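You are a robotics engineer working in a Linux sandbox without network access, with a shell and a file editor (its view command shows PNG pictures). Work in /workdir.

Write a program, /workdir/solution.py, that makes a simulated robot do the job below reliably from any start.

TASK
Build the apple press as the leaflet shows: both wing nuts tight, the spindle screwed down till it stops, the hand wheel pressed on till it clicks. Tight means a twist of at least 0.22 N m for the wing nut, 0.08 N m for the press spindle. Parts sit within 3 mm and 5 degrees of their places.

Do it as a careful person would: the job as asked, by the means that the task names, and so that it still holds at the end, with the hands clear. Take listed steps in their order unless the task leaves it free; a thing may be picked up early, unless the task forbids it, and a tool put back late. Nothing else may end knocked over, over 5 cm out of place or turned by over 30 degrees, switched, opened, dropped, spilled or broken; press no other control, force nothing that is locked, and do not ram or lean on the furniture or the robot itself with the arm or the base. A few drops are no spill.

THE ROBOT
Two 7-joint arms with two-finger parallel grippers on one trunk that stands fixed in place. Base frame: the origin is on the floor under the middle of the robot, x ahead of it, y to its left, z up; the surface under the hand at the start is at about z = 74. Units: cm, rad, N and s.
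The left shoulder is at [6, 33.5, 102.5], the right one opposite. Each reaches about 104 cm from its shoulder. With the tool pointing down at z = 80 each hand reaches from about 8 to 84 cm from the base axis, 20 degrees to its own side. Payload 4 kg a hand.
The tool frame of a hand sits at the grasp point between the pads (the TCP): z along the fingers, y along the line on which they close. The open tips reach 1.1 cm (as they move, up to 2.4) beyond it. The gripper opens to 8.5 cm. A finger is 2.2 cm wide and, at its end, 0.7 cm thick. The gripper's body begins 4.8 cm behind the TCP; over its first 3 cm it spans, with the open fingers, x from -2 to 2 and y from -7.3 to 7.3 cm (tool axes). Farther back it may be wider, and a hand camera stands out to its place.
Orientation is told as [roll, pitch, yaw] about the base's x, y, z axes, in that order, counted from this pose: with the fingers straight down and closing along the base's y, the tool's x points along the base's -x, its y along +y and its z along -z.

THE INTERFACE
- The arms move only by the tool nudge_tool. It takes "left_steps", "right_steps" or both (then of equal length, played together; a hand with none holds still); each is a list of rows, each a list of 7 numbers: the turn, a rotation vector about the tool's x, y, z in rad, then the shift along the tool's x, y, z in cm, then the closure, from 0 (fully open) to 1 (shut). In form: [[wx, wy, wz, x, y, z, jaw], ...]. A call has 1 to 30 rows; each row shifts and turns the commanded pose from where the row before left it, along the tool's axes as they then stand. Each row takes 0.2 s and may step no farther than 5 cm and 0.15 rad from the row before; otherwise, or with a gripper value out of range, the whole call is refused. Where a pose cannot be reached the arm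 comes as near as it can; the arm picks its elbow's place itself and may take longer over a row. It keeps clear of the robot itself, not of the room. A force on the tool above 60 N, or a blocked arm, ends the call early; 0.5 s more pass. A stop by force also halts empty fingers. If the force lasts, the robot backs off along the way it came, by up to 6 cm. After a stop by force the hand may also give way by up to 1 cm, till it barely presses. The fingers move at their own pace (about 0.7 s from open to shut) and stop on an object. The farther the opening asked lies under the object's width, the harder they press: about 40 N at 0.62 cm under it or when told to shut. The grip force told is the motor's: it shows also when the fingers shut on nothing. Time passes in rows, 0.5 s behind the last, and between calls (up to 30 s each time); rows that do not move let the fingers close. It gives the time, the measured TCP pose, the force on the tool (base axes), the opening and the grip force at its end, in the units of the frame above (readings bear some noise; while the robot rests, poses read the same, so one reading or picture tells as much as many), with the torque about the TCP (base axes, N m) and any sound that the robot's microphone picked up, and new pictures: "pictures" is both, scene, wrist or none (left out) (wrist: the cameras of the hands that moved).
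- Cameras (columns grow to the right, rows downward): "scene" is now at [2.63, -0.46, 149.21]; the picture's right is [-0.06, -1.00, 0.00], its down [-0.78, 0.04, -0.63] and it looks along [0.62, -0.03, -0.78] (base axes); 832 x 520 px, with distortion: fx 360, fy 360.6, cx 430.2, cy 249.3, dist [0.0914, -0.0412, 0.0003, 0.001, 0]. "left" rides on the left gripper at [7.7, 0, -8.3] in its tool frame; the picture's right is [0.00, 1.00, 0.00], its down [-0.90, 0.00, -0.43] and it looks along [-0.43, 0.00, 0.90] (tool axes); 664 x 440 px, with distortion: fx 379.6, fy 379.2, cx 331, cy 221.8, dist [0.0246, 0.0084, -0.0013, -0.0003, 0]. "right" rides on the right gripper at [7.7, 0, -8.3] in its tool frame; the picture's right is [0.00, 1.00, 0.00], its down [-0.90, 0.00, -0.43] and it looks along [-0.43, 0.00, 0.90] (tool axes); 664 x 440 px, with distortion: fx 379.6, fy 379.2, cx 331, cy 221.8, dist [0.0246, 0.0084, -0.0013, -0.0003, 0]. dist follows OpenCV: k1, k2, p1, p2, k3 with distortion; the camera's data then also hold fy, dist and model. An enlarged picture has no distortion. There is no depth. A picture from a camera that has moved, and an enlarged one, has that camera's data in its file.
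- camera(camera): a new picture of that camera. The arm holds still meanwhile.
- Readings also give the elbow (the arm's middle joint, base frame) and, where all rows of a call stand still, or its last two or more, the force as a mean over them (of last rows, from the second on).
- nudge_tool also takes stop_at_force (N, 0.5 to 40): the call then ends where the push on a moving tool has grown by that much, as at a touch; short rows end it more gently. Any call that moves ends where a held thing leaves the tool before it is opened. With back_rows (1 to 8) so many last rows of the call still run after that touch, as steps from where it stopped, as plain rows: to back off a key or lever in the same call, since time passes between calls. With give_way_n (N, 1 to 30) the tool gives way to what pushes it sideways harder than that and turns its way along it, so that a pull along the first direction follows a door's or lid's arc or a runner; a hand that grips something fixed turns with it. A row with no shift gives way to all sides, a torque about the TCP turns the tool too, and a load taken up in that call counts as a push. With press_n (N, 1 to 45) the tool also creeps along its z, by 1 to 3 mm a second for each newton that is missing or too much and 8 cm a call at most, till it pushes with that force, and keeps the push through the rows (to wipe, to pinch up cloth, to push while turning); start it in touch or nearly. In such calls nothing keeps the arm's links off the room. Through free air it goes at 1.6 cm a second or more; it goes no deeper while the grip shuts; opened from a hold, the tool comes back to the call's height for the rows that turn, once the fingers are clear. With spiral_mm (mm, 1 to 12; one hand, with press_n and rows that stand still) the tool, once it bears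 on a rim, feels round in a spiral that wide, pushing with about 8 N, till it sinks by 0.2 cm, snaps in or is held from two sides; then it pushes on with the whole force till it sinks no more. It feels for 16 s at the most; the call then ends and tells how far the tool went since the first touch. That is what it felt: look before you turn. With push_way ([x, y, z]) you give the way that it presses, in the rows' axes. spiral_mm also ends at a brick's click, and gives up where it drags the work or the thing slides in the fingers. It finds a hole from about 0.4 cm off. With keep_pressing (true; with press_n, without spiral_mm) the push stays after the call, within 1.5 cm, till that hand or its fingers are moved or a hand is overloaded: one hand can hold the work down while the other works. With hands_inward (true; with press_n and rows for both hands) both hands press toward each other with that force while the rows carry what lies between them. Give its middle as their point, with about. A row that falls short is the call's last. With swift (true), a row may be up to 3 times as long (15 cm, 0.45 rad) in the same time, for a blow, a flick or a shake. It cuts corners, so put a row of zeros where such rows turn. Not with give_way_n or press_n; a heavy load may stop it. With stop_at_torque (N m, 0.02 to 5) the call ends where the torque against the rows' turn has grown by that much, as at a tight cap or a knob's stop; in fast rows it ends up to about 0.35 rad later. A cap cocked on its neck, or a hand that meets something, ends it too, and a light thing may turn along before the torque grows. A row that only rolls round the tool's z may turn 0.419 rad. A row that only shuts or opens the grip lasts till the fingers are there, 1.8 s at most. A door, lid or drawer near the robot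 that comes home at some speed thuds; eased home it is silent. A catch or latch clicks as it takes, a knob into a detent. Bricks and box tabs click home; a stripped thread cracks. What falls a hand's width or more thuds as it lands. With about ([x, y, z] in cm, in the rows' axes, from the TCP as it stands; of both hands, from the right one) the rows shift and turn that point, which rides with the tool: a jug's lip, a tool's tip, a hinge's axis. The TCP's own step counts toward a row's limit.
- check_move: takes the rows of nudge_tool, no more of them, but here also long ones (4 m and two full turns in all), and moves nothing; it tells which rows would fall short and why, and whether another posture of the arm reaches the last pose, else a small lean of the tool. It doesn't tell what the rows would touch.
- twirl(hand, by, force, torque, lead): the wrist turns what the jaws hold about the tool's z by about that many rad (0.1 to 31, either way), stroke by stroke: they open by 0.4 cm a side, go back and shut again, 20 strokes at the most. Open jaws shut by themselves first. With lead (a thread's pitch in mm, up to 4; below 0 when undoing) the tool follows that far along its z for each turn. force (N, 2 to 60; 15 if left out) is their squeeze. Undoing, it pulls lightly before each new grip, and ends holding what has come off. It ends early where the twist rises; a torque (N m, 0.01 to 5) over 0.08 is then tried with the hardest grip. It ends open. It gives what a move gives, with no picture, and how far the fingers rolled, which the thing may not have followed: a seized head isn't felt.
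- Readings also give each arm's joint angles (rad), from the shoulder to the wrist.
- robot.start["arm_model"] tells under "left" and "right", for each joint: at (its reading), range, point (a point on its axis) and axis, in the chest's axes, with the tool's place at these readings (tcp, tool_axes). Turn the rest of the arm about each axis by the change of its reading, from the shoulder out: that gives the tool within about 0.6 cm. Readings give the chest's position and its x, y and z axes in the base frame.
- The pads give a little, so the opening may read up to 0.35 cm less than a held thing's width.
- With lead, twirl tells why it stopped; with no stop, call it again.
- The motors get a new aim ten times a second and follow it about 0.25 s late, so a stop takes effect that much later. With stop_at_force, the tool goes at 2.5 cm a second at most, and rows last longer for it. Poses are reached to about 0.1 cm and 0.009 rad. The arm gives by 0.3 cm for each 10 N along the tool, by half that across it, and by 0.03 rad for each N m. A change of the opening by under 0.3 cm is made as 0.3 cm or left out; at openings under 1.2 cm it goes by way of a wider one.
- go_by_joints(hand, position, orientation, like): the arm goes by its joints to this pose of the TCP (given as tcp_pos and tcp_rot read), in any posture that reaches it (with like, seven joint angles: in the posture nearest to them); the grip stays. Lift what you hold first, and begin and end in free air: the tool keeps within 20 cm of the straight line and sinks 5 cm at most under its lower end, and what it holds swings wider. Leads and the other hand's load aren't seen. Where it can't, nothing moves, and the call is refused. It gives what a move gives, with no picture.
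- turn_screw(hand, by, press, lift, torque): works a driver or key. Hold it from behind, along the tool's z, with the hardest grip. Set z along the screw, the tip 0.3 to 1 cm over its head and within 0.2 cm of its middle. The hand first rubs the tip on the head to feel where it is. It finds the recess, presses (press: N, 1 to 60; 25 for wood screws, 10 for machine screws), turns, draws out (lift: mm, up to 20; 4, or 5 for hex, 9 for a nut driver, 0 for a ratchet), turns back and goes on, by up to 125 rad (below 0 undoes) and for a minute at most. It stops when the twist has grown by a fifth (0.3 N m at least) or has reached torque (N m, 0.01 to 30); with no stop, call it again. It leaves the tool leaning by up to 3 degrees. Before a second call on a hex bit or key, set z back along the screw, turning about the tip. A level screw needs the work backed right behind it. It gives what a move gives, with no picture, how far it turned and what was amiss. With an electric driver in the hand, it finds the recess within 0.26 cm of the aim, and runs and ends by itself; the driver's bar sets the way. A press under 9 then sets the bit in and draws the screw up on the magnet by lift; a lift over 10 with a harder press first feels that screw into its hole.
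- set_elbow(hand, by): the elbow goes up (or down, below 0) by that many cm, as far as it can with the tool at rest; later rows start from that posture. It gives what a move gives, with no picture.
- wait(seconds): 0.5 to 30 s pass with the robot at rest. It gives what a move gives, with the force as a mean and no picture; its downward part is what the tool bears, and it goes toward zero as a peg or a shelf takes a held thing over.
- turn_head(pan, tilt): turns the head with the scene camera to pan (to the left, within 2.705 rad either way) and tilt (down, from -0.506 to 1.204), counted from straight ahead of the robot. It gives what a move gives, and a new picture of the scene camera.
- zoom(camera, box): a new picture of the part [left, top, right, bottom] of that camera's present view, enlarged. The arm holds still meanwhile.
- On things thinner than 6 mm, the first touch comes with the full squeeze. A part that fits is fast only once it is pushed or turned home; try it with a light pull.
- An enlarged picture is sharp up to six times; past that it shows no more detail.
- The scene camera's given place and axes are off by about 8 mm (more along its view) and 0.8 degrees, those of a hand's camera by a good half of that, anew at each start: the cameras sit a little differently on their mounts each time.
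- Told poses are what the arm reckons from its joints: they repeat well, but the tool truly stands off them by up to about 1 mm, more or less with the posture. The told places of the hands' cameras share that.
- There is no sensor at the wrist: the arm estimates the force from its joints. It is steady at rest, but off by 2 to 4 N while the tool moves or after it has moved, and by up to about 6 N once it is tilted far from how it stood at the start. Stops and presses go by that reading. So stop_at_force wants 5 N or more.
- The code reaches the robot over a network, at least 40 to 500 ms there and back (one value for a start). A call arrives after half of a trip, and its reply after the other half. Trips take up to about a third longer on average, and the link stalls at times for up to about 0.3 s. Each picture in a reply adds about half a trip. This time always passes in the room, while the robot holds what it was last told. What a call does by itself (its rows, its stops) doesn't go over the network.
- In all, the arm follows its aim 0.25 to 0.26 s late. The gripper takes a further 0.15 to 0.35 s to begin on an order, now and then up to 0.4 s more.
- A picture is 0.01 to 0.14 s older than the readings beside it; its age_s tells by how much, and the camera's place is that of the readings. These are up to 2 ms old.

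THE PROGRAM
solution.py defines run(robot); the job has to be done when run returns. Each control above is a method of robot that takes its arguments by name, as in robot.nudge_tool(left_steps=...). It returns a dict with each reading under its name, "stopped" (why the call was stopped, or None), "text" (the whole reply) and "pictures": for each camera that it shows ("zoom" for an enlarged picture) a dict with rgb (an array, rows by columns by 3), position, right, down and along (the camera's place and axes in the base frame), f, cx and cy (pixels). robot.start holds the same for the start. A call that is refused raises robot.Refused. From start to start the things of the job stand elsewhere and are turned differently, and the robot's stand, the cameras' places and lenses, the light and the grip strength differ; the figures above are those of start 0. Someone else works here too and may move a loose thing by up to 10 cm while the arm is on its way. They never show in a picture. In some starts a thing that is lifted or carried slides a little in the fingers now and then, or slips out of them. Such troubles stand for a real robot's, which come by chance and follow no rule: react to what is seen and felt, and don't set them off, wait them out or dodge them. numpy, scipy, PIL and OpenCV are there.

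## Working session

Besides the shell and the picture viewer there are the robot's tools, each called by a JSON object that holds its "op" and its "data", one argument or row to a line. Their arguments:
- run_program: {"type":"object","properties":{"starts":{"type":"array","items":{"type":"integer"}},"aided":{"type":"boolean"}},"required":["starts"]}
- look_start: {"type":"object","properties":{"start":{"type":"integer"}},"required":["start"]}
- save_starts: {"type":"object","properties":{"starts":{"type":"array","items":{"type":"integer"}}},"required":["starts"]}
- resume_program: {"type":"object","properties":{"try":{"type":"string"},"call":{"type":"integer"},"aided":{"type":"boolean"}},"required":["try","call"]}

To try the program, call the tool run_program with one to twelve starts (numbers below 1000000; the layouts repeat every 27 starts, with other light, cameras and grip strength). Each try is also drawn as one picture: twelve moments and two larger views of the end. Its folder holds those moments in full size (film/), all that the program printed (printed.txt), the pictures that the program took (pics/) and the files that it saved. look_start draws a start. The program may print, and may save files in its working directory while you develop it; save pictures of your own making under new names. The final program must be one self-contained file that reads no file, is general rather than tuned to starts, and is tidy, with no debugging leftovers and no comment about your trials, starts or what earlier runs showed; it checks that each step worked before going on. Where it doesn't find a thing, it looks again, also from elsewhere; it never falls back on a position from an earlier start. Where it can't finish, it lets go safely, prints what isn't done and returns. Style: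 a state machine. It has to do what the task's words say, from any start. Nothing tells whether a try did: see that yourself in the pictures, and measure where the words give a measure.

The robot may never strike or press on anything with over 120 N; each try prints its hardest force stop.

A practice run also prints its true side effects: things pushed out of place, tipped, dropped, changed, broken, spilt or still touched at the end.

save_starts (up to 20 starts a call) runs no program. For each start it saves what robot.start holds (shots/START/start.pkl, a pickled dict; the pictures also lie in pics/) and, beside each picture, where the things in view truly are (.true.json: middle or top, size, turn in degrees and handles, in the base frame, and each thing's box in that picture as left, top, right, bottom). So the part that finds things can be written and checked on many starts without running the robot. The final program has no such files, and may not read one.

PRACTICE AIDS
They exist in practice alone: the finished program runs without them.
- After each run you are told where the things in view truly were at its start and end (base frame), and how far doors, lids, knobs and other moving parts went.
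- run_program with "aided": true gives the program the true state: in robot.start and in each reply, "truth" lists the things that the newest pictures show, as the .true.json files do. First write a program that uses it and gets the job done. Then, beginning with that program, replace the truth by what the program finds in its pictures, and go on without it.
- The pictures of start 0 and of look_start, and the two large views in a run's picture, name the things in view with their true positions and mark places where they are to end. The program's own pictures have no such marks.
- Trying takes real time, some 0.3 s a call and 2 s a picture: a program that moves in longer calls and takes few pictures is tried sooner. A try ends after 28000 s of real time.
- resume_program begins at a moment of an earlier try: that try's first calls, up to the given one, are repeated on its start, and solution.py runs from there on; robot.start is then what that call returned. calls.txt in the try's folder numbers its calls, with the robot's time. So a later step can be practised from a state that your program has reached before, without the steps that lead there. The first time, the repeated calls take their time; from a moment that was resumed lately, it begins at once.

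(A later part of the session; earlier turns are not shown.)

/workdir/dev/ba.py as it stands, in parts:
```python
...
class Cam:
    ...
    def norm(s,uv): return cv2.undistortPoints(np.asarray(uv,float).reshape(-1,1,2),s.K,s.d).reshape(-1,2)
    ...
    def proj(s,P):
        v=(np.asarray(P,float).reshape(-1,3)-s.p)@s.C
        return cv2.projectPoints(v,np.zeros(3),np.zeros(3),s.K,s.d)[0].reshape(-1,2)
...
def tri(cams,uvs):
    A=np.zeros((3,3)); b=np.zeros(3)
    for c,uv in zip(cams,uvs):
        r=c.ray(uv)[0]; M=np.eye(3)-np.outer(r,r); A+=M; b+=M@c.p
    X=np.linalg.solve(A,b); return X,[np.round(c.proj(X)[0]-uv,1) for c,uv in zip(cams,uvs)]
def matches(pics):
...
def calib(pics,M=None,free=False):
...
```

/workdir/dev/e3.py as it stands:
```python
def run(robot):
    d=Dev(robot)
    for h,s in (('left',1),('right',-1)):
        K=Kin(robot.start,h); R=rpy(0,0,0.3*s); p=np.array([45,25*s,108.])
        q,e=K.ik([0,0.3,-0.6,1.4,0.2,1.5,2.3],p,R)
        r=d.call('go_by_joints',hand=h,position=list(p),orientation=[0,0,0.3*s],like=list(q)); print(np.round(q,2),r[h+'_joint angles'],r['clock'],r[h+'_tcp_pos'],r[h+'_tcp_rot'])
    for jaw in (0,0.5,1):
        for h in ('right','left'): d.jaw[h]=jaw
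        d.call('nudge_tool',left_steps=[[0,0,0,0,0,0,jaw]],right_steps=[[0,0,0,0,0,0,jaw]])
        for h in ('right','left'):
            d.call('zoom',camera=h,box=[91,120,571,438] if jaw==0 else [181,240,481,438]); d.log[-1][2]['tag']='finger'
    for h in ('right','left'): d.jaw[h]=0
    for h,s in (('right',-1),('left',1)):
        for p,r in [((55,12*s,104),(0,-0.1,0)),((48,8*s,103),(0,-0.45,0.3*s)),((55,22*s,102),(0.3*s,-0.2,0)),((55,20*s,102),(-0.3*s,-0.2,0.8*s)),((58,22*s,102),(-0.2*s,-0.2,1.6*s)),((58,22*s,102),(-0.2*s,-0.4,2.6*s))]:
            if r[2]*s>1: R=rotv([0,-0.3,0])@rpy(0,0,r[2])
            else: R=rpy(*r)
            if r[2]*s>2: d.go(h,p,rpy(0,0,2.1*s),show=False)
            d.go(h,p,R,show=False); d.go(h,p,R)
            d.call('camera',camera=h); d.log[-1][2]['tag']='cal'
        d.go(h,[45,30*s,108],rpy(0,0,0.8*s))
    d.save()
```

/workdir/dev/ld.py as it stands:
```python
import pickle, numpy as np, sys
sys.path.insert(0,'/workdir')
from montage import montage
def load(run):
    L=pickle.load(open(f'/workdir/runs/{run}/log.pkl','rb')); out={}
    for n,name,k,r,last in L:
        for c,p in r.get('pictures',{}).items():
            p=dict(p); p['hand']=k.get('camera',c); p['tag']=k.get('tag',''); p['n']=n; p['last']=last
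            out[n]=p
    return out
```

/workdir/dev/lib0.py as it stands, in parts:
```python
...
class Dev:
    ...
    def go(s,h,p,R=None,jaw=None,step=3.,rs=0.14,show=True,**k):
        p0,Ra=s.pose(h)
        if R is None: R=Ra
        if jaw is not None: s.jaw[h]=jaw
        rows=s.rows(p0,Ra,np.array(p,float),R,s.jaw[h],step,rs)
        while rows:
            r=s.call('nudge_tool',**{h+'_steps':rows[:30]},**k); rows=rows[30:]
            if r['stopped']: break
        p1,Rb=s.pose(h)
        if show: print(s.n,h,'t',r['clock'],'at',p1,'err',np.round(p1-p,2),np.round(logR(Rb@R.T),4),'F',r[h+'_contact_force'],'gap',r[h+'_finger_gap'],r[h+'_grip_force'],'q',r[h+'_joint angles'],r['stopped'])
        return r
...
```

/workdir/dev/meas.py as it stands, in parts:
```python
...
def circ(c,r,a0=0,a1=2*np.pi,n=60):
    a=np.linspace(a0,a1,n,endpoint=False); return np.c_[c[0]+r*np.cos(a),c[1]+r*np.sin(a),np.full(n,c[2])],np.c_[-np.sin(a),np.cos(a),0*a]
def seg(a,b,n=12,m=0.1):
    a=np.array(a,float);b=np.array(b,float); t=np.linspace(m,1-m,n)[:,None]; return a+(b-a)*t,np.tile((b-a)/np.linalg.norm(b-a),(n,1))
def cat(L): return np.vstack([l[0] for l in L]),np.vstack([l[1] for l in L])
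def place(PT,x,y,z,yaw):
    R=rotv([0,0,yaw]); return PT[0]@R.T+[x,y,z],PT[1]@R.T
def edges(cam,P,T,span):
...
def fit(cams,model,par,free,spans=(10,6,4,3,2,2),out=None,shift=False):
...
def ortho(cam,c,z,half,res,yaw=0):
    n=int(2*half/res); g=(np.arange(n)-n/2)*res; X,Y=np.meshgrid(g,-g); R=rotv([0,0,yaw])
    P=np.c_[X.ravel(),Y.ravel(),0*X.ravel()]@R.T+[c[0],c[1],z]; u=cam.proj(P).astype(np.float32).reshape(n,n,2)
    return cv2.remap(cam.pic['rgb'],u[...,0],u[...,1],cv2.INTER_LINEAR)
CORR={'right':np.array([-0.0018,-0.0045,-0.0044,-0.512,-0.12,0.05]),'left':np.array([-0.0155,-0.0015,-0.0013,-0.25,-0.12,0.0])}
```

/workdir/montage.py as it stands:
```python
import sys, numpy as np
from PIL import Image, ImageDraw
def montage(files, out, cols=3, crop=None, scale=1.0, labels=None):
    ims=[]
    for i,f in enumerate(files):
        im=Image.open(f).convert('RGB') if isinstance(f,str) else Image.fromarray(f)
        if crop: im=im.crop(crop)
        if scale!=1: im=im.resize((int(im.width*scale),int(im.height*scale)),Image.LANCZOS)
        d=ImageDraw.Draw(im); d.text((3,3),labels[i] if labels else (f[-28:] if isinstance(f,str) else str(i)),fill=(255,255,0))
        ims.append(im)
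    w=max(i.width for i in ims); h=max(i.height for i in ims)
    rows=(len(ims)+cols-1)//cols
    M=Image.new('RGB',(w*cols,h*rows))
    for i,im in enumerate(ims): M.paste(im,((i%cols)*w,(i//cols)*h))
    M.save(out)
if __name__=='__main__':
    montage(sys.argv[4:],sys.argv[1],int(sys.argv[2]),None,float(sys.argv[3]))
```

```bash
cd /workdir; ls runs; D=$(ls -d runs/*|tail -1); echo $D; cat $D/printed.txt | cut -c1-220
```

```text
001_start0
003_start0
004_start0
005_start1
005_start2
005_start3
005_start7
runs/005_start7
[-0.23  0.25 -0.56  1.5   0.13  1.43  2.51] [-0.225, 0.253, -0.555, 1.497, 0.131, 1.429, 2.508] 15.1 [44.93, 25.02, 107.99] [-0.002, 0.002, 0.3]
[-0.22  0.25 -0.56  1.5   0.13  1.43  2.51] [-0.22, 0.253, -0.545, 1.496, 0.127, 1.431, 2.517] 17.7 [44.97, -25.01, 107.99] [0.002, 0.004, -0.295]
13 right t 27.1 at [ 54.98 -12.   103.97] err [-0.02  0.   -0.03] [-0.004  -0.005   0.0036] F [0.6, -2.3, 1.9] gap 8.48 0.0 q [0.101, 0.545, -0.585, 1.239, 0.361, 1.361, 2.477] None
16 right t 30.2 at [ 48.02  -7.97 102.92] err [ 0.02  0.03 -0.08] [ 0.0052  0.0015 -0.0018] F [0.2, -1.8, 1.5] gap 8.48 0.0 q [0.527, 0.312, -0.332, 1.662, 0.583, 1.056, 1.745] None
19 right t 33.5 at [ 55.01 -22.02 102.01] err [ 0.01 -0.02  0.01] [-0.002  -0.006  -0.0024] F [-2.2, -2.4, 2.0] gap 8.48 0.1 q [0.227, 0.456, -0.325, 1.447, 0.529, 1.278, 2.429] None
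22 right t 37.2 at [ 55.02 -19.97 101.9 ] err [ 0.02  0.03 -0.1 ] [ 0.0021 -0.0007  0.0064] F [-1.6, -1.1, 1.0] gap 8.48 0.0 q [0.044, 0.279, -0.293, 1.702, 0.159, 0.819, 1.977] None
25 right t 40.4 at [ 57.95 -21.95 101.9 ] err [-0.05  0.05 -0.1 ] [-0.0017 -0.0021 -0.0023] F [0.5, -1.0, 1.6] gap 8.48 0.1 q [0.185, 0.356, -0.096, 1.557, 0.141, 0.944, 1.204] None
29 right t 45.3 at [ 58.02 -22.05 101.99] err [ 0.02 -0.05 -0.01] [-0.0018 -0.0023  0.0049] F [-0.2, -1.4, 1.6] gap 8.48 0.0 q [0.356, 0.351, 0.15, 1.56, 0.017, 0.939, 0.316] None
31 right t 49.1 at [ 44.91 -29.84 107.96] err [-0.09  0.16 -0.04] [-0.0014 -0.0014 -0.003 ] F [0.3, -1.6, 1.5] gap 8.48 0.0 q [-0.051, 0.197, -0.162, 1.532, 0.033, 1.414, 2.225] None
33 left t 52.2 at [ 55.03  12.06 104.  ] err [0.03 0.06 0.  ] [ 0.002   0.002  -0.0038] F [0.6, -1.5, 1.1] gap 8.51 0.1 q [0.096, 0.552, -0.593, 1.23, 0.361, 1.372, 2.477] None
36 left t 55.2 at [ 48.07   8.01 102.93] err [ 0.07  0.01 -0.07] [-0.0043  0.0018 -0.0017] F [1.5, -1.4, -1.2] gap 8.51 0.1 q [0.527, 0.312, -0.33, 1.662, 0.585, 1.056, 1.749] None
39 left t 58.6 at [ 55.03  21.98 102.04] err [ 0.03 -0.02  0.04] [-0.    -0.001 -0.003] F [1.3, -2.2, -0.2] gap 8.51 0.0 q [0.225, 0.457, -0.326, 1.44, 0.525, 1.285, 2.44] None
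42 left t 62.1 at [ 54.97  19.94 101.89] err [-0.03 -0.06 -0.11] [-0.0015  0.0056 -0.0074] F [1.6, -0.9, 1.5] gap 8.51 0.0 q [0.045, 0.283, -0.291, 1.695, 0.157, 0.829, 1.979] None
45 left t 65.4 at [ 57.96  22.02 102.06] err [-0.04  0.02  0.06] [0.0015 0.0049 0.0023] F [0.4, -1.5, -0.5] gap 8.51 0.2 q [0.18, 0.36, -0.096, 1.545, 0.138, 0.958, 1.211] None
49 left t 70.4 at [ 58.06  21.97 102.05] err [ 0.06 -0.03  0.05] [ 0.0018 -0.0023 -0.0029] F [-0.6, -1.3, -0.4] gap 8.51 0.1 q [0.353, 0.353, 0.145, 1.555, 0.023, 0.942, 0.311] None
51 left t 74.2 at [ 44.94  29.95 108.09] err [-0.06 -0.05  0.09] [0.0021 0.0022 0.003 ] F [1.7, -2.6, -0.9] gap 8.51 0.0 q [-0.061, 0.201, -0.173, 1.524, 0.037, 1.422, 2.224] None
```

```bash
cd /workdir; cat > tmp/t.py <<'EOF'
import sys; sys.path.insert(0,'dev')
from meas import *
import pickle
np.set_printoptions(precision=4,suppress=True,linewidth=150)
res={}
for s in (1,2,3,7):
    P=load(f'005_start{s}')
    for h in ('right','left'):
        pics=[p for p in P.values() if p['hand']==h and p['tag']=='cal']
        M=matches(pics); x,m,n=calib(pics,M); x2,m2,n=calib(pics,M,True); res[s,h]=x2[:6]
        print(s,h,x,round(m,2),n,x2[:6],round(m2,2))
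        p=pics[0]; R=Rot.from_euler('xyz',p['last'][h+'_tcp_rot']).as_matrix()@np.diag([-1,1,-1]); c=Cam(p); print('     mount',R.T@(c.p0-p['last'][h+'_tcp_pos']),(R.T@c.C0)[:,2])
pickle.dump(res,open('tmp/ba.pkl','wb'))
# the nominal mount, averaged over all pictures
A=[];B=[]
for s in (1,2,3,7):
    for p in load(f'005_start{s}').values():
        h=p['hand']; R=Rot.from_euler('xyz',p['last'][h+'_tcp_rot']).as_matrix()@np.diag([-1,1,-1]); c=Cam(p); A.append(R.T@(c.p0-p['last'][h+'_tcp_pos'])); B.append(R.T@c.C0)
print(np.mean(A,0),np.std(A,0),np.mean(B,0),np.std(B,0))
P=load('005_start2'); print([(n,p['hand'],p['tag']) for n,p in P.items()])
ns=[n for n,p in P.items() if p['hand']=='left'][:6]
montage([P[n]['rgb'] for n in ns],'tmp/m1.png',2)
EOF
python3 tmp/t.py
```

```text
1 right [ 0.0038 -0.0005 -0.0046  0.3689 -0.1591 -0.8253] 0.3 1698 [ 0.0015  0.0005 -0.0064  0.3297 -0.2757 -0.8012] 0.24
     mount [ 7.7701  0.0314 -8.3033] [-0.4302  0.001   0.9028]
1 left [-0.0018  0.0012 -0.0028  0.1354 -0.1827 -0.1585] 0.33 762 [-0.0002  0.0004 -0.0009  0.0923 -0.212  -0.2444] 0.28
     mount [ 7.6328 -0.1035 -8.3171] [-0.4295  0.0016  0.903 ]
2 right [ 0.0007 -0.0027 -0.0065  0.3586 -0.466  -0.0104] 0.33 1155 [ 0.0032 -0.0026 -0.0059  0.3376 -0.3329  0.0301] 0.26
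     mount [ 7.7677  0.0841 -8.3229] [-0.4305  0.0007  0.9026]
2 left [ 0.0047  0.0088 -0.002  -0.3868  0.7568 -1.855 ] 0.34 724 [-0.0025 -0.0001 -0.0033  0.0141  0.379  -1.6327] 0.25
     mount [ 7.3162 -0.073  -7.5517] [-0.4312  0.0015  0.9023]
3 right [-0.0018  0.0017  0.0026  0.3393 -0.0431  1.2801] 0.3 1499 [-0.0066 -0.0013  0.0052  0.425  -0.1816  1.1757] 0.26
     mount [ 7.6144  0.0429 -8.327 ] [-0.4293 -0.0013  0.9031]
3 left [-0.009   0.0026  0.0015  0.4948  0.0304  0.4583] 0.36 760 [-0.008   0.0031  0.0065  0.4415  0.0998  0.3585] 0.29
     mount [ 7.761  -0.0087 -8.2921] [-0.4299 -0.0009  0.9029]
7 right [-0.0012  0.0008  0.0017 -0.0619  0.3152  0.3599] 0.26 923 [-0.0037  0.0012  0.0029 -0.0914  0.2454  0.3002] 0.23
     mount [ 7.7122 -0.0391 -8.3039] [-0.4282 -0.0008  0.9037]
7 left [-0.0076 -0.0061  0.0049  0.073   0.0489 -0.7769] 0.2 1233 [-0.0061 -0.0098  0.0069  0.2262  0.0734 -0.5631] 0.17
     mount [ 7.6029 -0.0269 -8.3139] [-0.4285  0.0006  0.9035]
[ 7.6606 -0.023  -8.2212] [0.1349 0.0571 0.2472] [[ 0.0009 -0.9027 -0.4302]
 [ 1.      0.0009  0.0002]
 [ 0.0003 -0.4302  0.9027]] [[0.001  0.0004 0.0009]
 [0.     0.0011 0.0011]
 [0.0012 0.0009 0.0004]]
[(4, 'right', 'finger'), (5, 'left', 'finger'), (7, 'right', 'finger'), (8, 'left', 'finger'), (10, 'right', 'finger'), (11, 'left', 'finger'), (14, 'right', 'cal'), (17, 'right', 'cal'), (20, 'right', 'cal'), (23, 'right', 'cal'), (26, 'right', 'cal'), (30, 'right', 'cal'), (34, 'left', 'cal'), (37, 'left', 'cal'), (40, 'left', 'cal'), (43, 'left', 'cal'), (46, 'left', 'cal'), (50, 'left', 'cal')]
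```

View /workdir/tmp/m1.png

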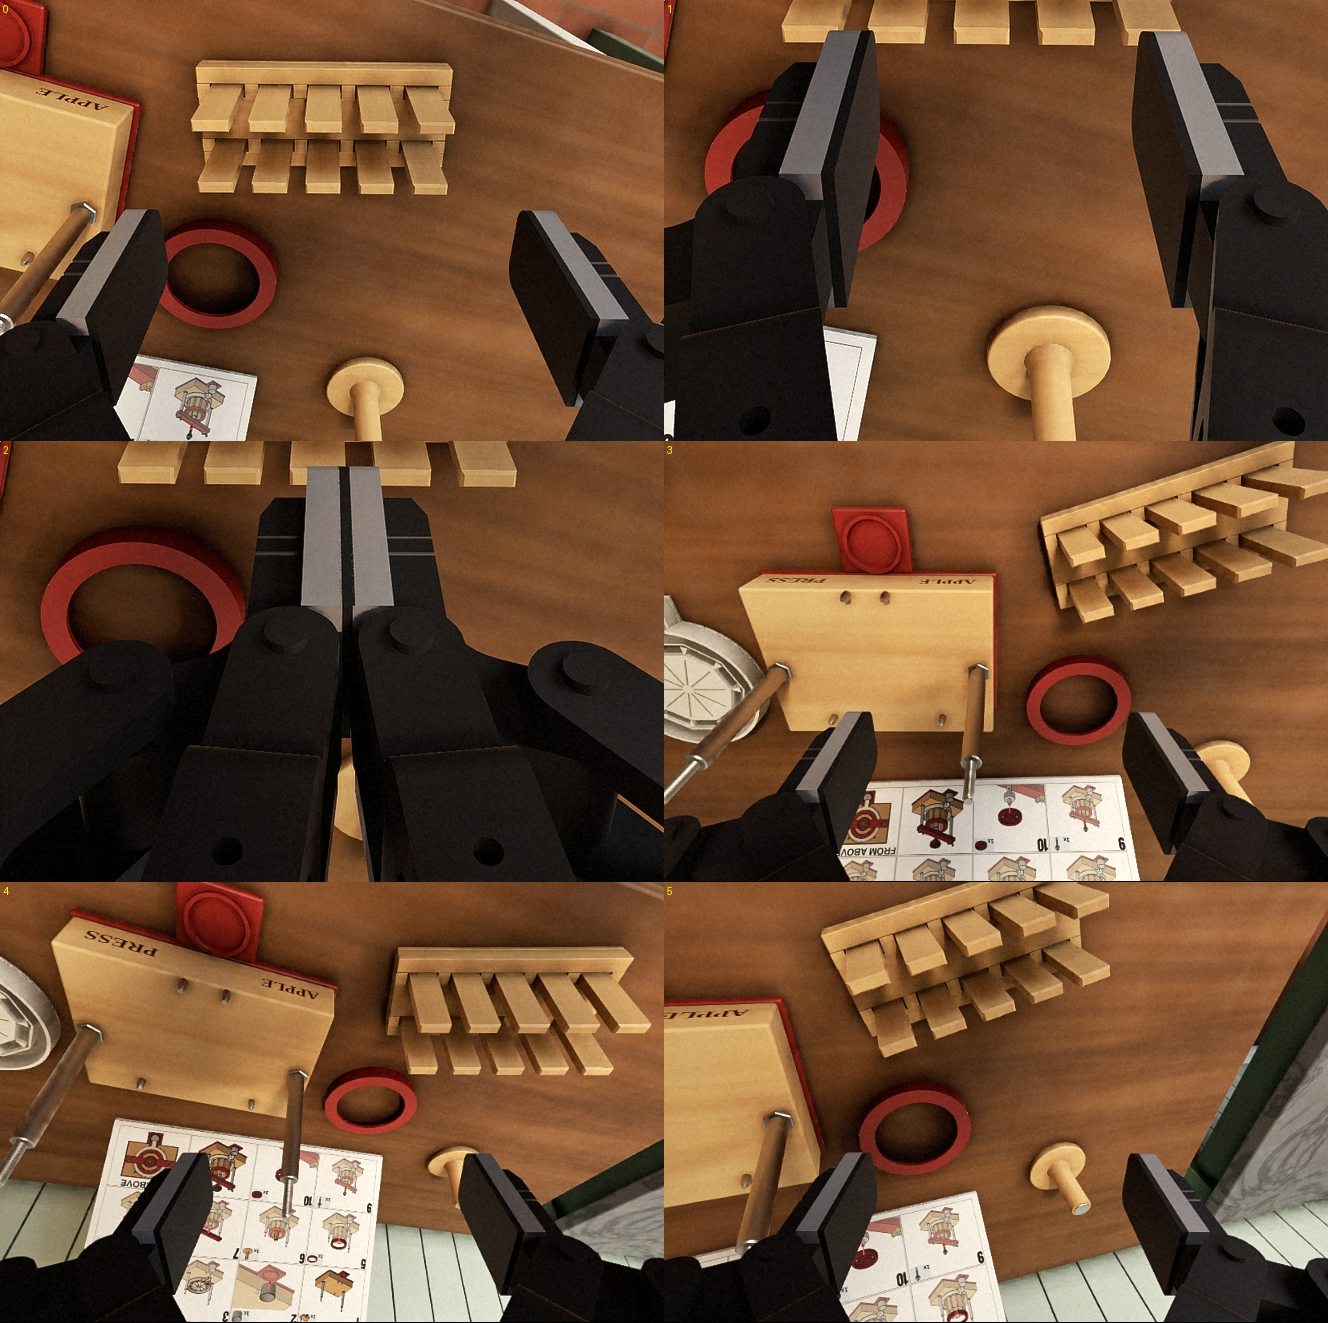

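```bash
cd /workdir; cat > tmp/fing.py <<'EOF'
import sys; sys.path.insert(0,'dev')
from meas import *
import pickle
np.set_printoptions(precision=4,suppress=True,linewidth=170)
ba=pickle.load(open('tmp/ba.pkl','rb'))
def toolR(p): h=p['hand']; return Rot.from_euler('xyz',p['last'][h+'_tcp_rot']).as_matrix()@np.diag([-1,1,-1])
sets=[]
for s in (1,2,3,7):
    P=load(f'005_start{s}')
    for h in ('right','left'):
        al=[p for p in P.values() if p['hand']==h]
        mp=np.mean([toolR(p).T@(p['position']-p['last'][h+'_tcp_pos']) for p in al],0); mR=Rot.from_matrix(np.mean([toolR(p).T@Cam(p).C0 for p in al],0)).as_matrix()
        cams=[]
        for p in al:
            if p['tag']=='finger':
                q=dict(p); q['position']=mp; q['right'],q['down'],q['along']=mR.T; c=Cam(q,ba[s,h]); c.gap=p['last'][h+'_finger_gap']; cams.append(c)
        sets.append((s,h,cams)); print(s,h,[c.gap for c in cams],mp,cams[0].p)
names=['a','b','zt0','zt1','zt2','zb0','zb1','zb2','g0','g1','g2','toe0','toe1','toe2']
g0=dict(a=0.1,b=0.74,zt0=0.95,zt1=1.98,zt2=2.25,zb0=-2.65,zb1=-1.6,zb2=-1.35,g0=0,g1=0,g2=0,toe0=0,toe1=0,toe2=0)
def model(g,k,gap):
    L=[]; zt=g[f'zt{k}']; zb=g[f'zb{k}']
    for s in (1,-1):
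        y=gap/2+g[f'g{k}']; t=g[f'toe{k}']
        for o in (g['a'],g['b']): L.append(seg((1.1,s*(y+o+t*1.8),zb),(1.1,s*(y+o-t*1.8),zt-0.5),24,0.04))
        L.append(seg((1.1,s*(y+.15),zt),(1.1,s*(y+.65),zt),8)); L.append(seg((1.1,s*(y+.15),zb),(1.1,s*(y+.65),zb),8))
    return cat(L)
if __name__=='__main__':
    n=len(sets); x=np.r_[[g0[k] for k in names],np.concatenate([ba[s,h] for s,h,_ in sets])]
    def unpack(x):
        for i,(s,h,cams) in enumerate(sets):
            for c in cams: c.set(x[14+6*i:20+6*i])
        return dict(zip(names,x))
    for sp in (14,10,7,5,3,2,2):
        g=unpack(x); E=[[edges(c,*model(g,k,c.gap),sp) for k,c in enumerate(cams)] for s,h,cams in sets]
        def res(x):
            g=unpack(x); R=[]
            for i,(s,h,cams) in enumerate(sets):
                for k,c in enumerate(cams):
                    e,nn,ok=E[i][k]; R.append(((c.proj(model(g,k,c.gap)[0])-e)*nn).sum(1)[ok])
                R.append((x[14+6*i:20+6*i]-ba[s,h])/np.array([.003]*3+[.12]*3)*.3)
            R.append([x[10]*100])
            return np.concatenate(R)
        x=least_squares(res,x,loss='cauchy',f_scale=max(sp/5,0.4),x_scale='jac',max_nfev=15).x
        r=res(x); print(sp,np.median(np.abs(r)),(np.abs(r)<.5).mean())
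    g=unpack(x); print({k:round(float(v),4) for k,v in g.items()})
    for i,(s,h,cams) in enumerate(sets): print(s,h,x[14+6*i:20+6*i]-ba[s,h],cams[0].p)
    pickle.dump((g,{(s,h):x[14+6*i:20+6*i] for i,(s,h,_) in enumerate(sets)}),open('tmp/fing.pkl','wb'))
    ims=[]
    for i in (3,4):
      for k,c in enumerate(sets[i][2]):
        im=c.pic['rgb'].copy()
        for u in c.proj(model(g,k,c.gap)[0]): cv2.circle(im,(int(u[0]*16),int(u[1]*16)),12,(0,255,255),-1,cv2.LINE_AA,4)
        ims.append(im)
    montage([ims[0],ims[2],ims[3],ims[4]],'tmp/m1.png',2)
EOF
time python3 tmp/fing.py
```

```text
1 right [8.52, 4.24, 0.0] [ 7.7502 -0.0192 -8.3241] [ 8.3441  0.3096 -8.9289]
1 left [8.52, 4.24, 0.0] [ 7.7002 -0.0805 -8.2965] [ 7.9968  0.0117 -8.4258]
2 right [8.5, 4.23, 0.0] [ 7.7453  0.0115 -8.3223] [ 8.0329  0.3493 -8.1521]
2 left [8.5, 4.23, 0.0] [ 7.3434 -0.0478 -7.5705] [ 7.7045 -0.0341 -9.2073]
3 right [8.53, 4.33, 0.0] [ 7.6811  0.0448 -8.3134] [ 7.3392  0.4683 -7.1734]
3 left [8.53, 4.28, 0.0] [ 7.7448  0.0073 -8.324 ] [ 7.5012  0.4488 -8.0426]
7 right [8.51, 4.29, 0.0] [ 7.6902 -0.0481 -8.3223] [ 7.3394 -0.139  -8.1569]
7 left [8.51, 4.32, 0.0] [ 7.6299 -0.0521 -8.2968] [ 7.8061  0.1736 -8.8368]
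14 0.6079345662579329 0.44642857142857145
10 0.3558975806261445 0.653183023872679
7 0.26038621135160767 0.7485089463220675
5 0.2150692241349305 0.8094446291985368
3 0.19299043104965963 0.8369674605836968
2 0.1667516157154006 0.8806338028169014
2 0.1594890212238908 0.8866052445074415
{'a': 0.0601, 'b': 0.5752, 'zt0': 0.9291, 'zt1': 2.0661, 'zt2': 2.2453, 'zb0': -2.5232, 'zb1': -1.3784, 'zb2': -1.1968, 'g0': 0.1518, 'g1': 0.1256, 'g2': -0.0, 'toe0': -0.0008, 'toe1': -0.0005, 'toe2': -0.0005}
1 right [ 0.0009 -0.0016  0.0031  0.0426 -0.0589  0.0158] [ 8.3905  0.3521 -8.8893]
1 left [-0.0002 -0.0007  0.002   0.123  -0.01   -0.0163] [ 8.0128  0.1347 -8.4362]
2 right [ 0.0027 -0.0007 -0.0021  0.012  -0.0467  0.0411] [ 8.0575  0.3613 -8.095 ]
2 left [ 0.0043  0.0042 -0.     -0.2039  0.038  -0.2666] [ 7.785  -0.238  -9.4643]
3 right [ 0.0038  0.0005  0.0006 -0.0499 -0.0128  0.0113] [ 7.3458  0.4184 -7.1578]
3 left [ 0.0007  0.0019 -0.0044 -0.0467  0.0221  0.0095] [ 7.4771  0.4021 -8.0436]
7 right [ 0.0045 -0.0016  0.0021  0.1101 -0.0136  0.0202] [ 7.3431 -0.0289 -8.1327]
7 left [ 0.0025  0.0036 -0.0004 -0.1839 -0.1018 -0.2052] [ 7.9859 -0.0107 -8.9783]
real	0m20.386s
user	0m26.317s
sys	0m0.151s
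```

View /workdir/tmp/m1.png

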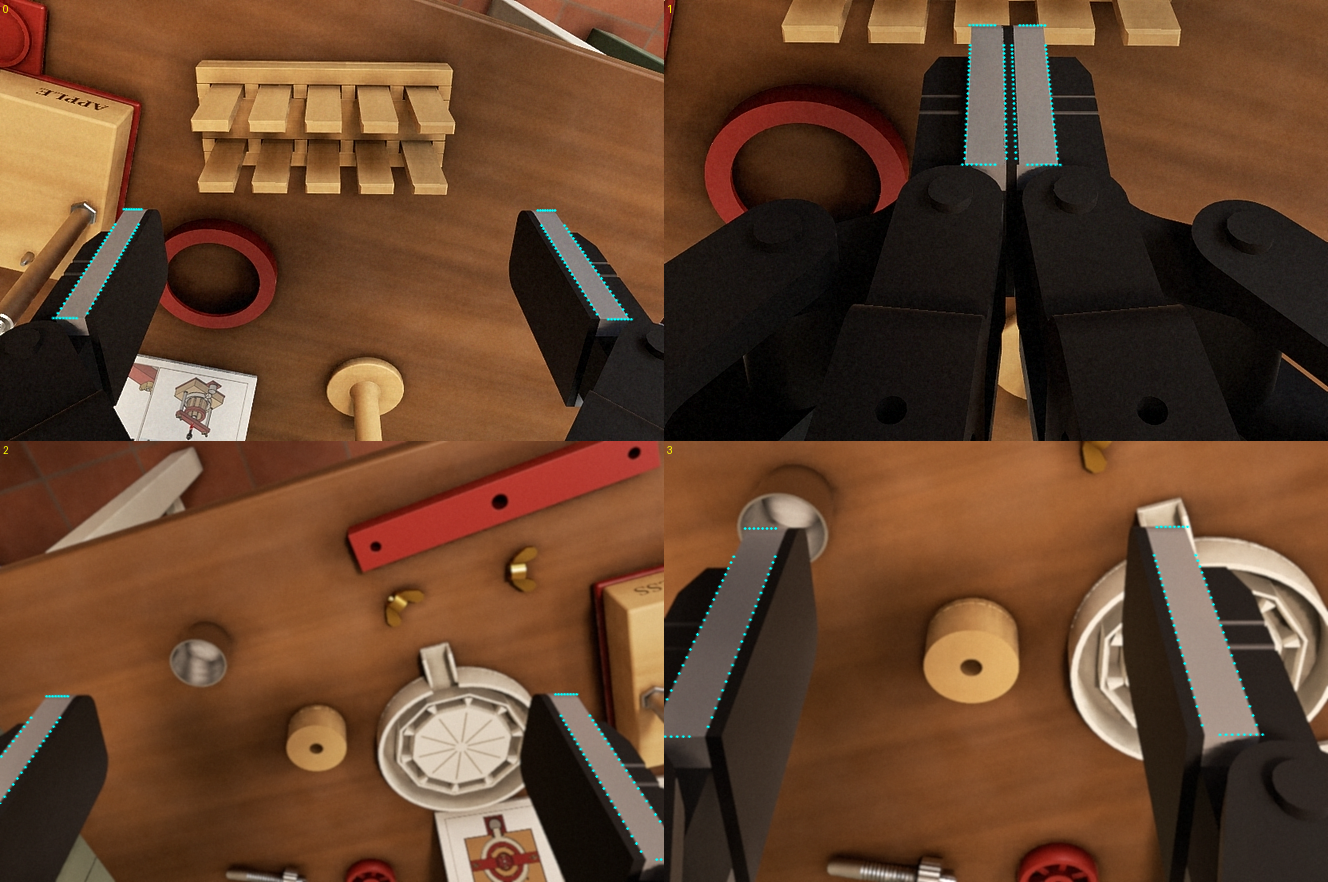

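```bash
cd /workdir; cat > tmp/t2.py <<'EOF'
import sys; sys.path.insert(0,'dev')
from meas import *
import pickle
g,F=pickle.load(open('tmp/fing.pkl','rb'))
def base(q,c):
    L=11.6;f=-8.72;b=8.42
    return place(cat([seg((f,-L,0),(f,L,0),40),seg((b,-L,0),(b,L,0),40),seg((f,L,0),(b,L,0),30),seg((f,-L,0),(b,-L,0),30)]),q['x'],q['y'],q['z'],q['yaw'])
for s,y in ((1,4.6),(2,.2),(3,5.2),(7,15)):
    P=load(f'005_start{s}')
    for h in ('right','left'):
        cams=[Cam(p,F[s,h]) for p in P.values() if p['hand']==h and p['tag']=='cal'][:3]
        for x in (66,68,71.5) if s==3 else (66,68):
            print(s,h,end=' '); fit(cams,base,dict(x=x,y=y,z=79.4,yaw=0),['x','y','yaw'],(20,14,8,4,2,2))
EOF
python3 tmp/t2.py
```

```text
1 right {'x': 66.414, 'y': 5.073, 'yaw': 0.005} med 0.39 in 163 / 420
1 right {'x': 67.249, 'y': 5.07, 'yaw': 0.002} med 0.22 in 282 / 420
1 left {'x': 66.383, 'y': 4.904, 'yaw': -0.003} med 0.45 in 177 / 420
1 left {'x': 67.295, 'y': 4.901, 'yaw': -0.004} med 0.4 in 284 / 420
2 right {'x': 67.12, 'y': 0.107, 'yaw': 0.001} med 0.49 in 300 / 420
2 right {'x': 67.12, 'y': 0.107, 'yaw': 0.001} med 0.48 in 297 / 420
2 left {'x': 66.005, 'y': -0.074, 'yaw': -0.002} med 0.43 in 189 / 420
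2 left {'x': 67.291, 'y': -0.073, 'yaw': -0.001} med 0.32 in 293 / 420
3 right {'x': 65.766, 'y': 4.954, 'yaw': -0.009} med 0.43 in 115 / 420
3 right {'x': 68.574, 'y': 4.93, 'yaw': -0.001} med 0.49 in 151 / 420
3 right {'x': 72.209, 'y': 4.933, 'yaw': 0.0} med 0.35 in 248 / 420
3 left {'x': 65.714, 'y': 5.061, 'yaw': -0.002} med 0.45 in 149 / 420
3 left {'x': 68.626, 'y': 5.061, 'yaw': 0.001} med 0.52 in 179 / 420
3 left {'x': 72.28, 'y': 5.063, 'yaw': 0.001} med 0.27 in 307 / 420
7 right {'x': 67.181, 'y': 14.918, 'yaw': 0.009} med 0.4 in 143 / 420
7 right {'x': 67.181, 'y': 14.919, 'yaw': 0.009} med 0.39 in 145 / 420
7 left {'x': 65.705, 'y': 14.953, 'yaw': -0.001} med 0.45 in 208 / 420
7 left {'x': 67.19, 'y': 14.954, 'yaw': 0.0} med 0.55 in 350 / 420
```

{"op": "save_starts", "data": {
  "starts": [14,15,16,17,18,19,20,21,22,23,24,25,26]
}}

```text
shots/14: start.pkl, pics/000_scene.true.json, pics/000_right.true.json, pics/000_left.true.json
shots/15: start.pkl, pics/000_scene.true.json, pics/000_right.true.json, pics/000_left.true.json
shots/16: start.pkl, pics/000_scene.true.json, pics/000_right.true.json, pics/000_left.true.json
shots/17: start.pkl, pics/000_scene.true.json, pics/000_right.true.json, pics/000_left.true.json
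shots/18: start.pkl, pics/000_scene.true.json, pics/000_right.true.json, pics/000_left.true.json
shots/19: start.pkl, pics/000_scene.true.json, pics/000_right.true.json, pics/000_left.true.json
shots/20: start.pkl, pics/000_scene.true.json, pics/000_right.true.json, pics/000_left.true.json
shots/21: start.pkl, pics/000_scene.true.json, pics/000_right.true.json, pics/000_left.true.json
shots/22: start.pkl, pics/000_scene.true.json, pics/000_right.true.json, pics/000_left.true.json
shots/23: start.pkl, pics/000_scene.true.json, pics/000_right.true.json, pics/000_left.true.json
shots/24: start.pkl, pics/000_scene.true.json, pics/000_right.true.json, pics/000_left.true.json
shots/25: start.pkl, pics/000_scene.true.json, pics/000_right.true.json, pics/000_left.true.json
shots/26: start.pkl, pics/000_scene.true.json, pics/000_right.true.json, pics/000_left.true.json
```

```bash
cd /workdir; cat > tmp/t3.py <<'EOF'
import sys; sys.path.insert(0,'dev')
from meas import *
import pickle, json
def orth(cam,x0,x1,y0,y1,z,res):
    X,Y=np.meshgrid(np.arange(x1,x0,-res),np.arange(y1,y0,-res),indexing='ij'); P=np.c_[X.ravel(),Y.ravel(),np.full(X.size,z)]; u=cam.proj(P).astype(np.float32).reshape(*X.shape,2)
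    v=(P-cam.p)@cam.C; ok=((np.abs(v[:,0]/v[:,2])<1.3)&(v[:,2]>0)).reshape(X.shape)
    return cv2.remap(cam.pic['rgb'],u[...,0],u[...,1],cv2.INTER_LINEAR)*ok[...,None].astype(np.uint8)
ims=[]
for i in range(27):
    s=pickle.load(open(f'shots/{i}/start.pkl','rb'))
    im=np.ascontiguousarray(orth(Cam(s['pictures']['scene']),35,110,-70,75,74.5,.29))
    for x in range(40,110,10): cv2.line(im,(0,int((110-x)/.29)),(8,int((110-x)/.29)),(0,255,255))
    ims.append(im)
montage(ims[:15],'tmp/m1.png',3,labels=[str(i) for i in range(15)]); montage(ims[15:],'tmp/m2.png',3,labels=[str(i) for i in range(15,27)])
for i in range(14,27):
    seen={}
    for c in ['scene','left','right']:
        for t in json.load(open(f'shots/{i}/pics/000_{c}.true.json'))['things']: seen[(t['name'],tuple(t['centre']))]=t
    st=[t for t in seen.values() if 'stave' in t['name']]
    print(i,'rack',np.round(np.mean([t['centre'][:2] for t in st],0)),st[0]['yaw'],*[f"{t['name'].split()[-1]} {t['centre'][0]:.0f},{t['centre'][1]:.0f},{t['yaw']:.0f}"+(f" T{t['tilt']}" if t['tilt'] else '') for t in seen.values() if 'stave' not in t['name']])
EOF
python3 tmp/t3.py
```

```text
14 rack [53. 39.] -80.0 cup 78,-32,85 pan 66,-16,-90 hoop 73,33,42 plate 68,54,17 beam 51,-17,-91 nut 83,-12,49 T90
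15 rack [54. 40.] -88.0 cup 77,-37,133 pan 70,-13,-87 hoop 72,33,-72 plate 72,49,-143 beam 47,-19,-89 nut 81,4,-20 T90
16 rack [57. 46.] -85.0 cup 53,-37,-48 pan 71,-10,-84 hoop 78,37,9 plate 83,60,118 beam 49,-12,-83 nut 81,10,56 T90
17 rack [51. 21.] -88.0 cup 87,-39,-163 pan 72,-30,-99 hoop 65,17,-105 plate 73,34,104 beam 55,-35,97 nut 79,-17,77 T90
18 rack [54. 35.] -80.0 cup 58,-44,174 pan 70,-19,-86 hoop 73,29,-82 plate 84,50,19 beam 48,-23,-85 nut 83,-19,-91 T90
19 rack [57. 31.] -112.0 cup 56,-48,126 pan 65,-25,-82 hoop 76,26,-70 plate 84,41,78 beam 51,-28,-94 nut 47,-6,153 T90
20 rack [60. 26.] -88.0 cup 60,-41,64 pan 72,-25,-73 hoop 77,29,-81 plate 64,48,104 beam 51,-32,86 nut 55,-48,-124 T90
21 rack [56. 34.] -88.0 cup 58,-44,140 pan 74,-19,-89 hoop 72,26,97 plate 72,47,80 beam 48,-23,-87 nut 48,-0,-67 T90
22 rack [53. 27.] -82.0 cup 75,-42,-7 pan 67,-24,-102 hoop 73,26,138 plate 60,50,155 beam 51,-36,-84 nut 48,-4,-108 T90
23 rack [61. 35.] -94.0 cup 62,-42,-138 pan 70,-14,-87 hoop 77,32,74 plate 56,57,11 beam 48,-20,-92 nut 50,31,-1 T90
24 rack [56. 39.] -97.0 cup 80,-38,98 pan 69,-14,-94 hoop 72,34,-136 plate 68,53,102 beam 49,-21,-91 nut 55,-22,138 T90
25 rack [57. 26.] -80.0 cup 64,-39,-12 pan 72,-25,-102 hoop 76,25,-137 plate 90,43,139 beam 54,-29,-82 nut 52,-1,-139 T90
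26 rack [52. 39.] -88.0 cup 81,-36,-162 pan 70,-8,-90 hoop 68,38,-106 plate 67,62,-157 beam 46,-3,94 nut 57,-8,-93 T90
```

View /workdir/tmp/m2.png

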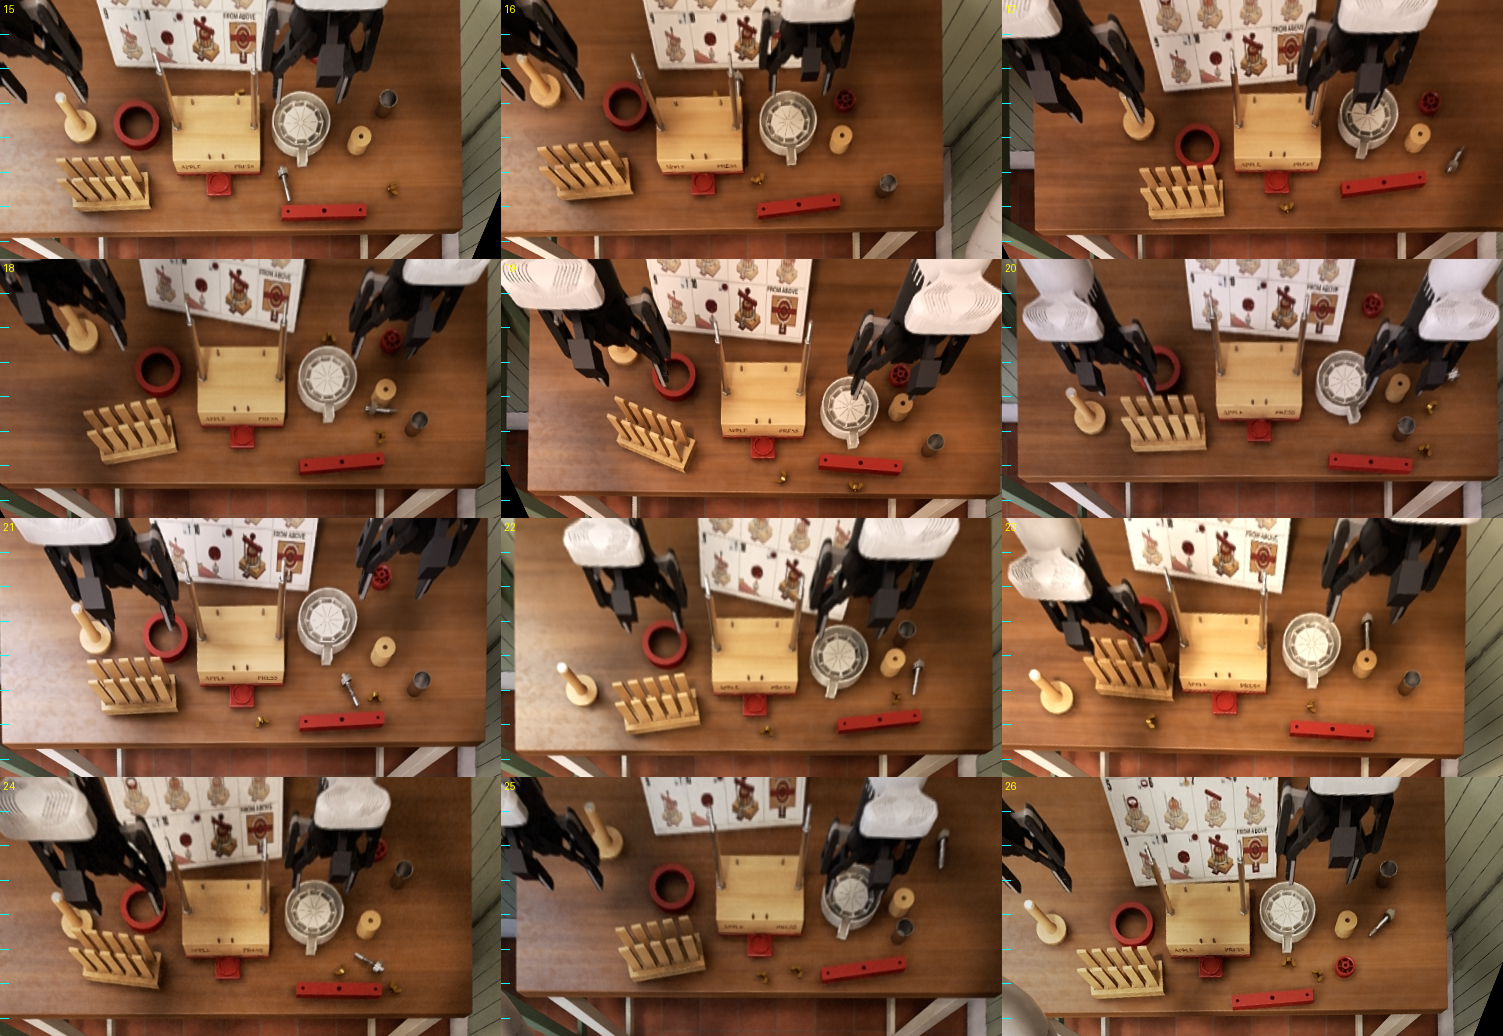

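```bash
cd /workdir
cat > tmp/t4.py <<'EOF'
import sys; sys.path.insert(0,'dev')
from meas import *
P=load('004_start0'); C={n:Cam(p,CORR[p['hand']]) for n,p in P.items()}
cs=lambda *n:[C[i] for i in n]
def grid(im,res,half):
    im=np.ascontiguousarray(im); n=im.shape[0]
    for k in np.arange(-half,half,0.5):
        i=int(round(n/2+k/res)); L=14 if k==int(k) else 7
        cv2.line(im,(i,0),(i,L),(0,255,255)); cv2.line(im,(0,i),(L,i),(0,255,255))
    return im
# nut wing outline by triangulation (88: straight above, 91: oblique)
A=[(182,218),(109,269),(100,311),(124,341),(165,335),(206,278),(356,258),(399,337),(395,383),(355,397),(322,374),(311,303)]
B=[None,None,(108,286),(136,304),(172,301),None,None,(394,280),(393,320),(352,332),None,None]
for a,b in zip(A,B):
    if b: print('nut',tri(cs(88,91),[a,b]))
# plate
def cyl(c,a,b,r0,r1,cam,n=16):
    a=np.array(a,float);b=np.array(b,float); d=(b-a)/np.linalg.norm(b-a); v=cam.p-a; v=v-d*(v@d); D=np.linalg.norm(v); v/=D; w=np.cross(d,v); L=[]
    for s in(1,-1):
        k=r0/D; o=v*k+s*w*np.sqrt(1-k*k); L.append(seg(a+r0*o,b+r1*o,n))
    return cat(L)
def plate(q,c): return cat([circ((q['x'],q['y'],q['zt']),q['rc'],n=30),cyl(None,(q['x'],q['y'],77.5),(q['x'],q['y'],82),q['rs'],q['rs'],c),circ((q['x'],q['y'],q['zd']),q['rd'])])
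q=dict(x=70.3,y=44.1,zt=82.7,rc=0.95,rs=1.3,zd=75,rd=4.4); fit(cs(142,145),plate,q,list(q),(14,8,4,3,2),out='tmp/a.png')
print('spindle ends',tri(cs(49,52,55),[[313,240],[319,259],[321,262]]))
ims=[grid(ortho(C[88],(46.9,-2.0),74.9,2.5,0.008),0.008,2.5),grid(ortho(C[55],(83.3,-30.6),75.1,5,0.016),0.016,5),grid(ortho(C[97],(55.5,-4.9),75.0,5,0.016),0.016,5),grid(ortho(C[148],(53.7,27.6),83.6,12,0.0384),0.0384,12)]
montage(ims,'tmp/m1.png',2)
EOF
python3 tmp/t4.py
```

```text
nut (array([47.658, -5.687, 74.91 ]), [array([0.2, 0. ]), array([-0.2,  0. ])])
nut (array([48.057, -5.342, 74.953]), [array([1.2, 0.1]), array([-1.1,  0.1])])
nut (array([47.97 , -4.804, 74.95 ]), [array([0.1, 0. ]), array([-0.1,  0. ])])
nut (array([48.019, -1.629, 74.516]), [array([ 0.4, -0. ]), array([-0.4, -0. ])])
nut (array([48.608, -1.657, 74.829]), [array([ 2.7, -0. ]), array([-2.5, -0.1])])
nut (array([48.789, -2.227, 74.933]), [array([0.6, 0. ]), array([-0.6, -0. ])])
{'x': 70.196, 'y': 44.105, 'zt': 82.693, 'rc': 1.02, 'rs': 1.39, 'zd': 75.125, 'rd': 4.423} med 0.25 in 206 / 244
spindle ends (array([ 83.768, -31.955,  75.734]), [array([ 0.2, -0.3]), array([ 0. , -0.7]), array([0. , 1.1])])
```

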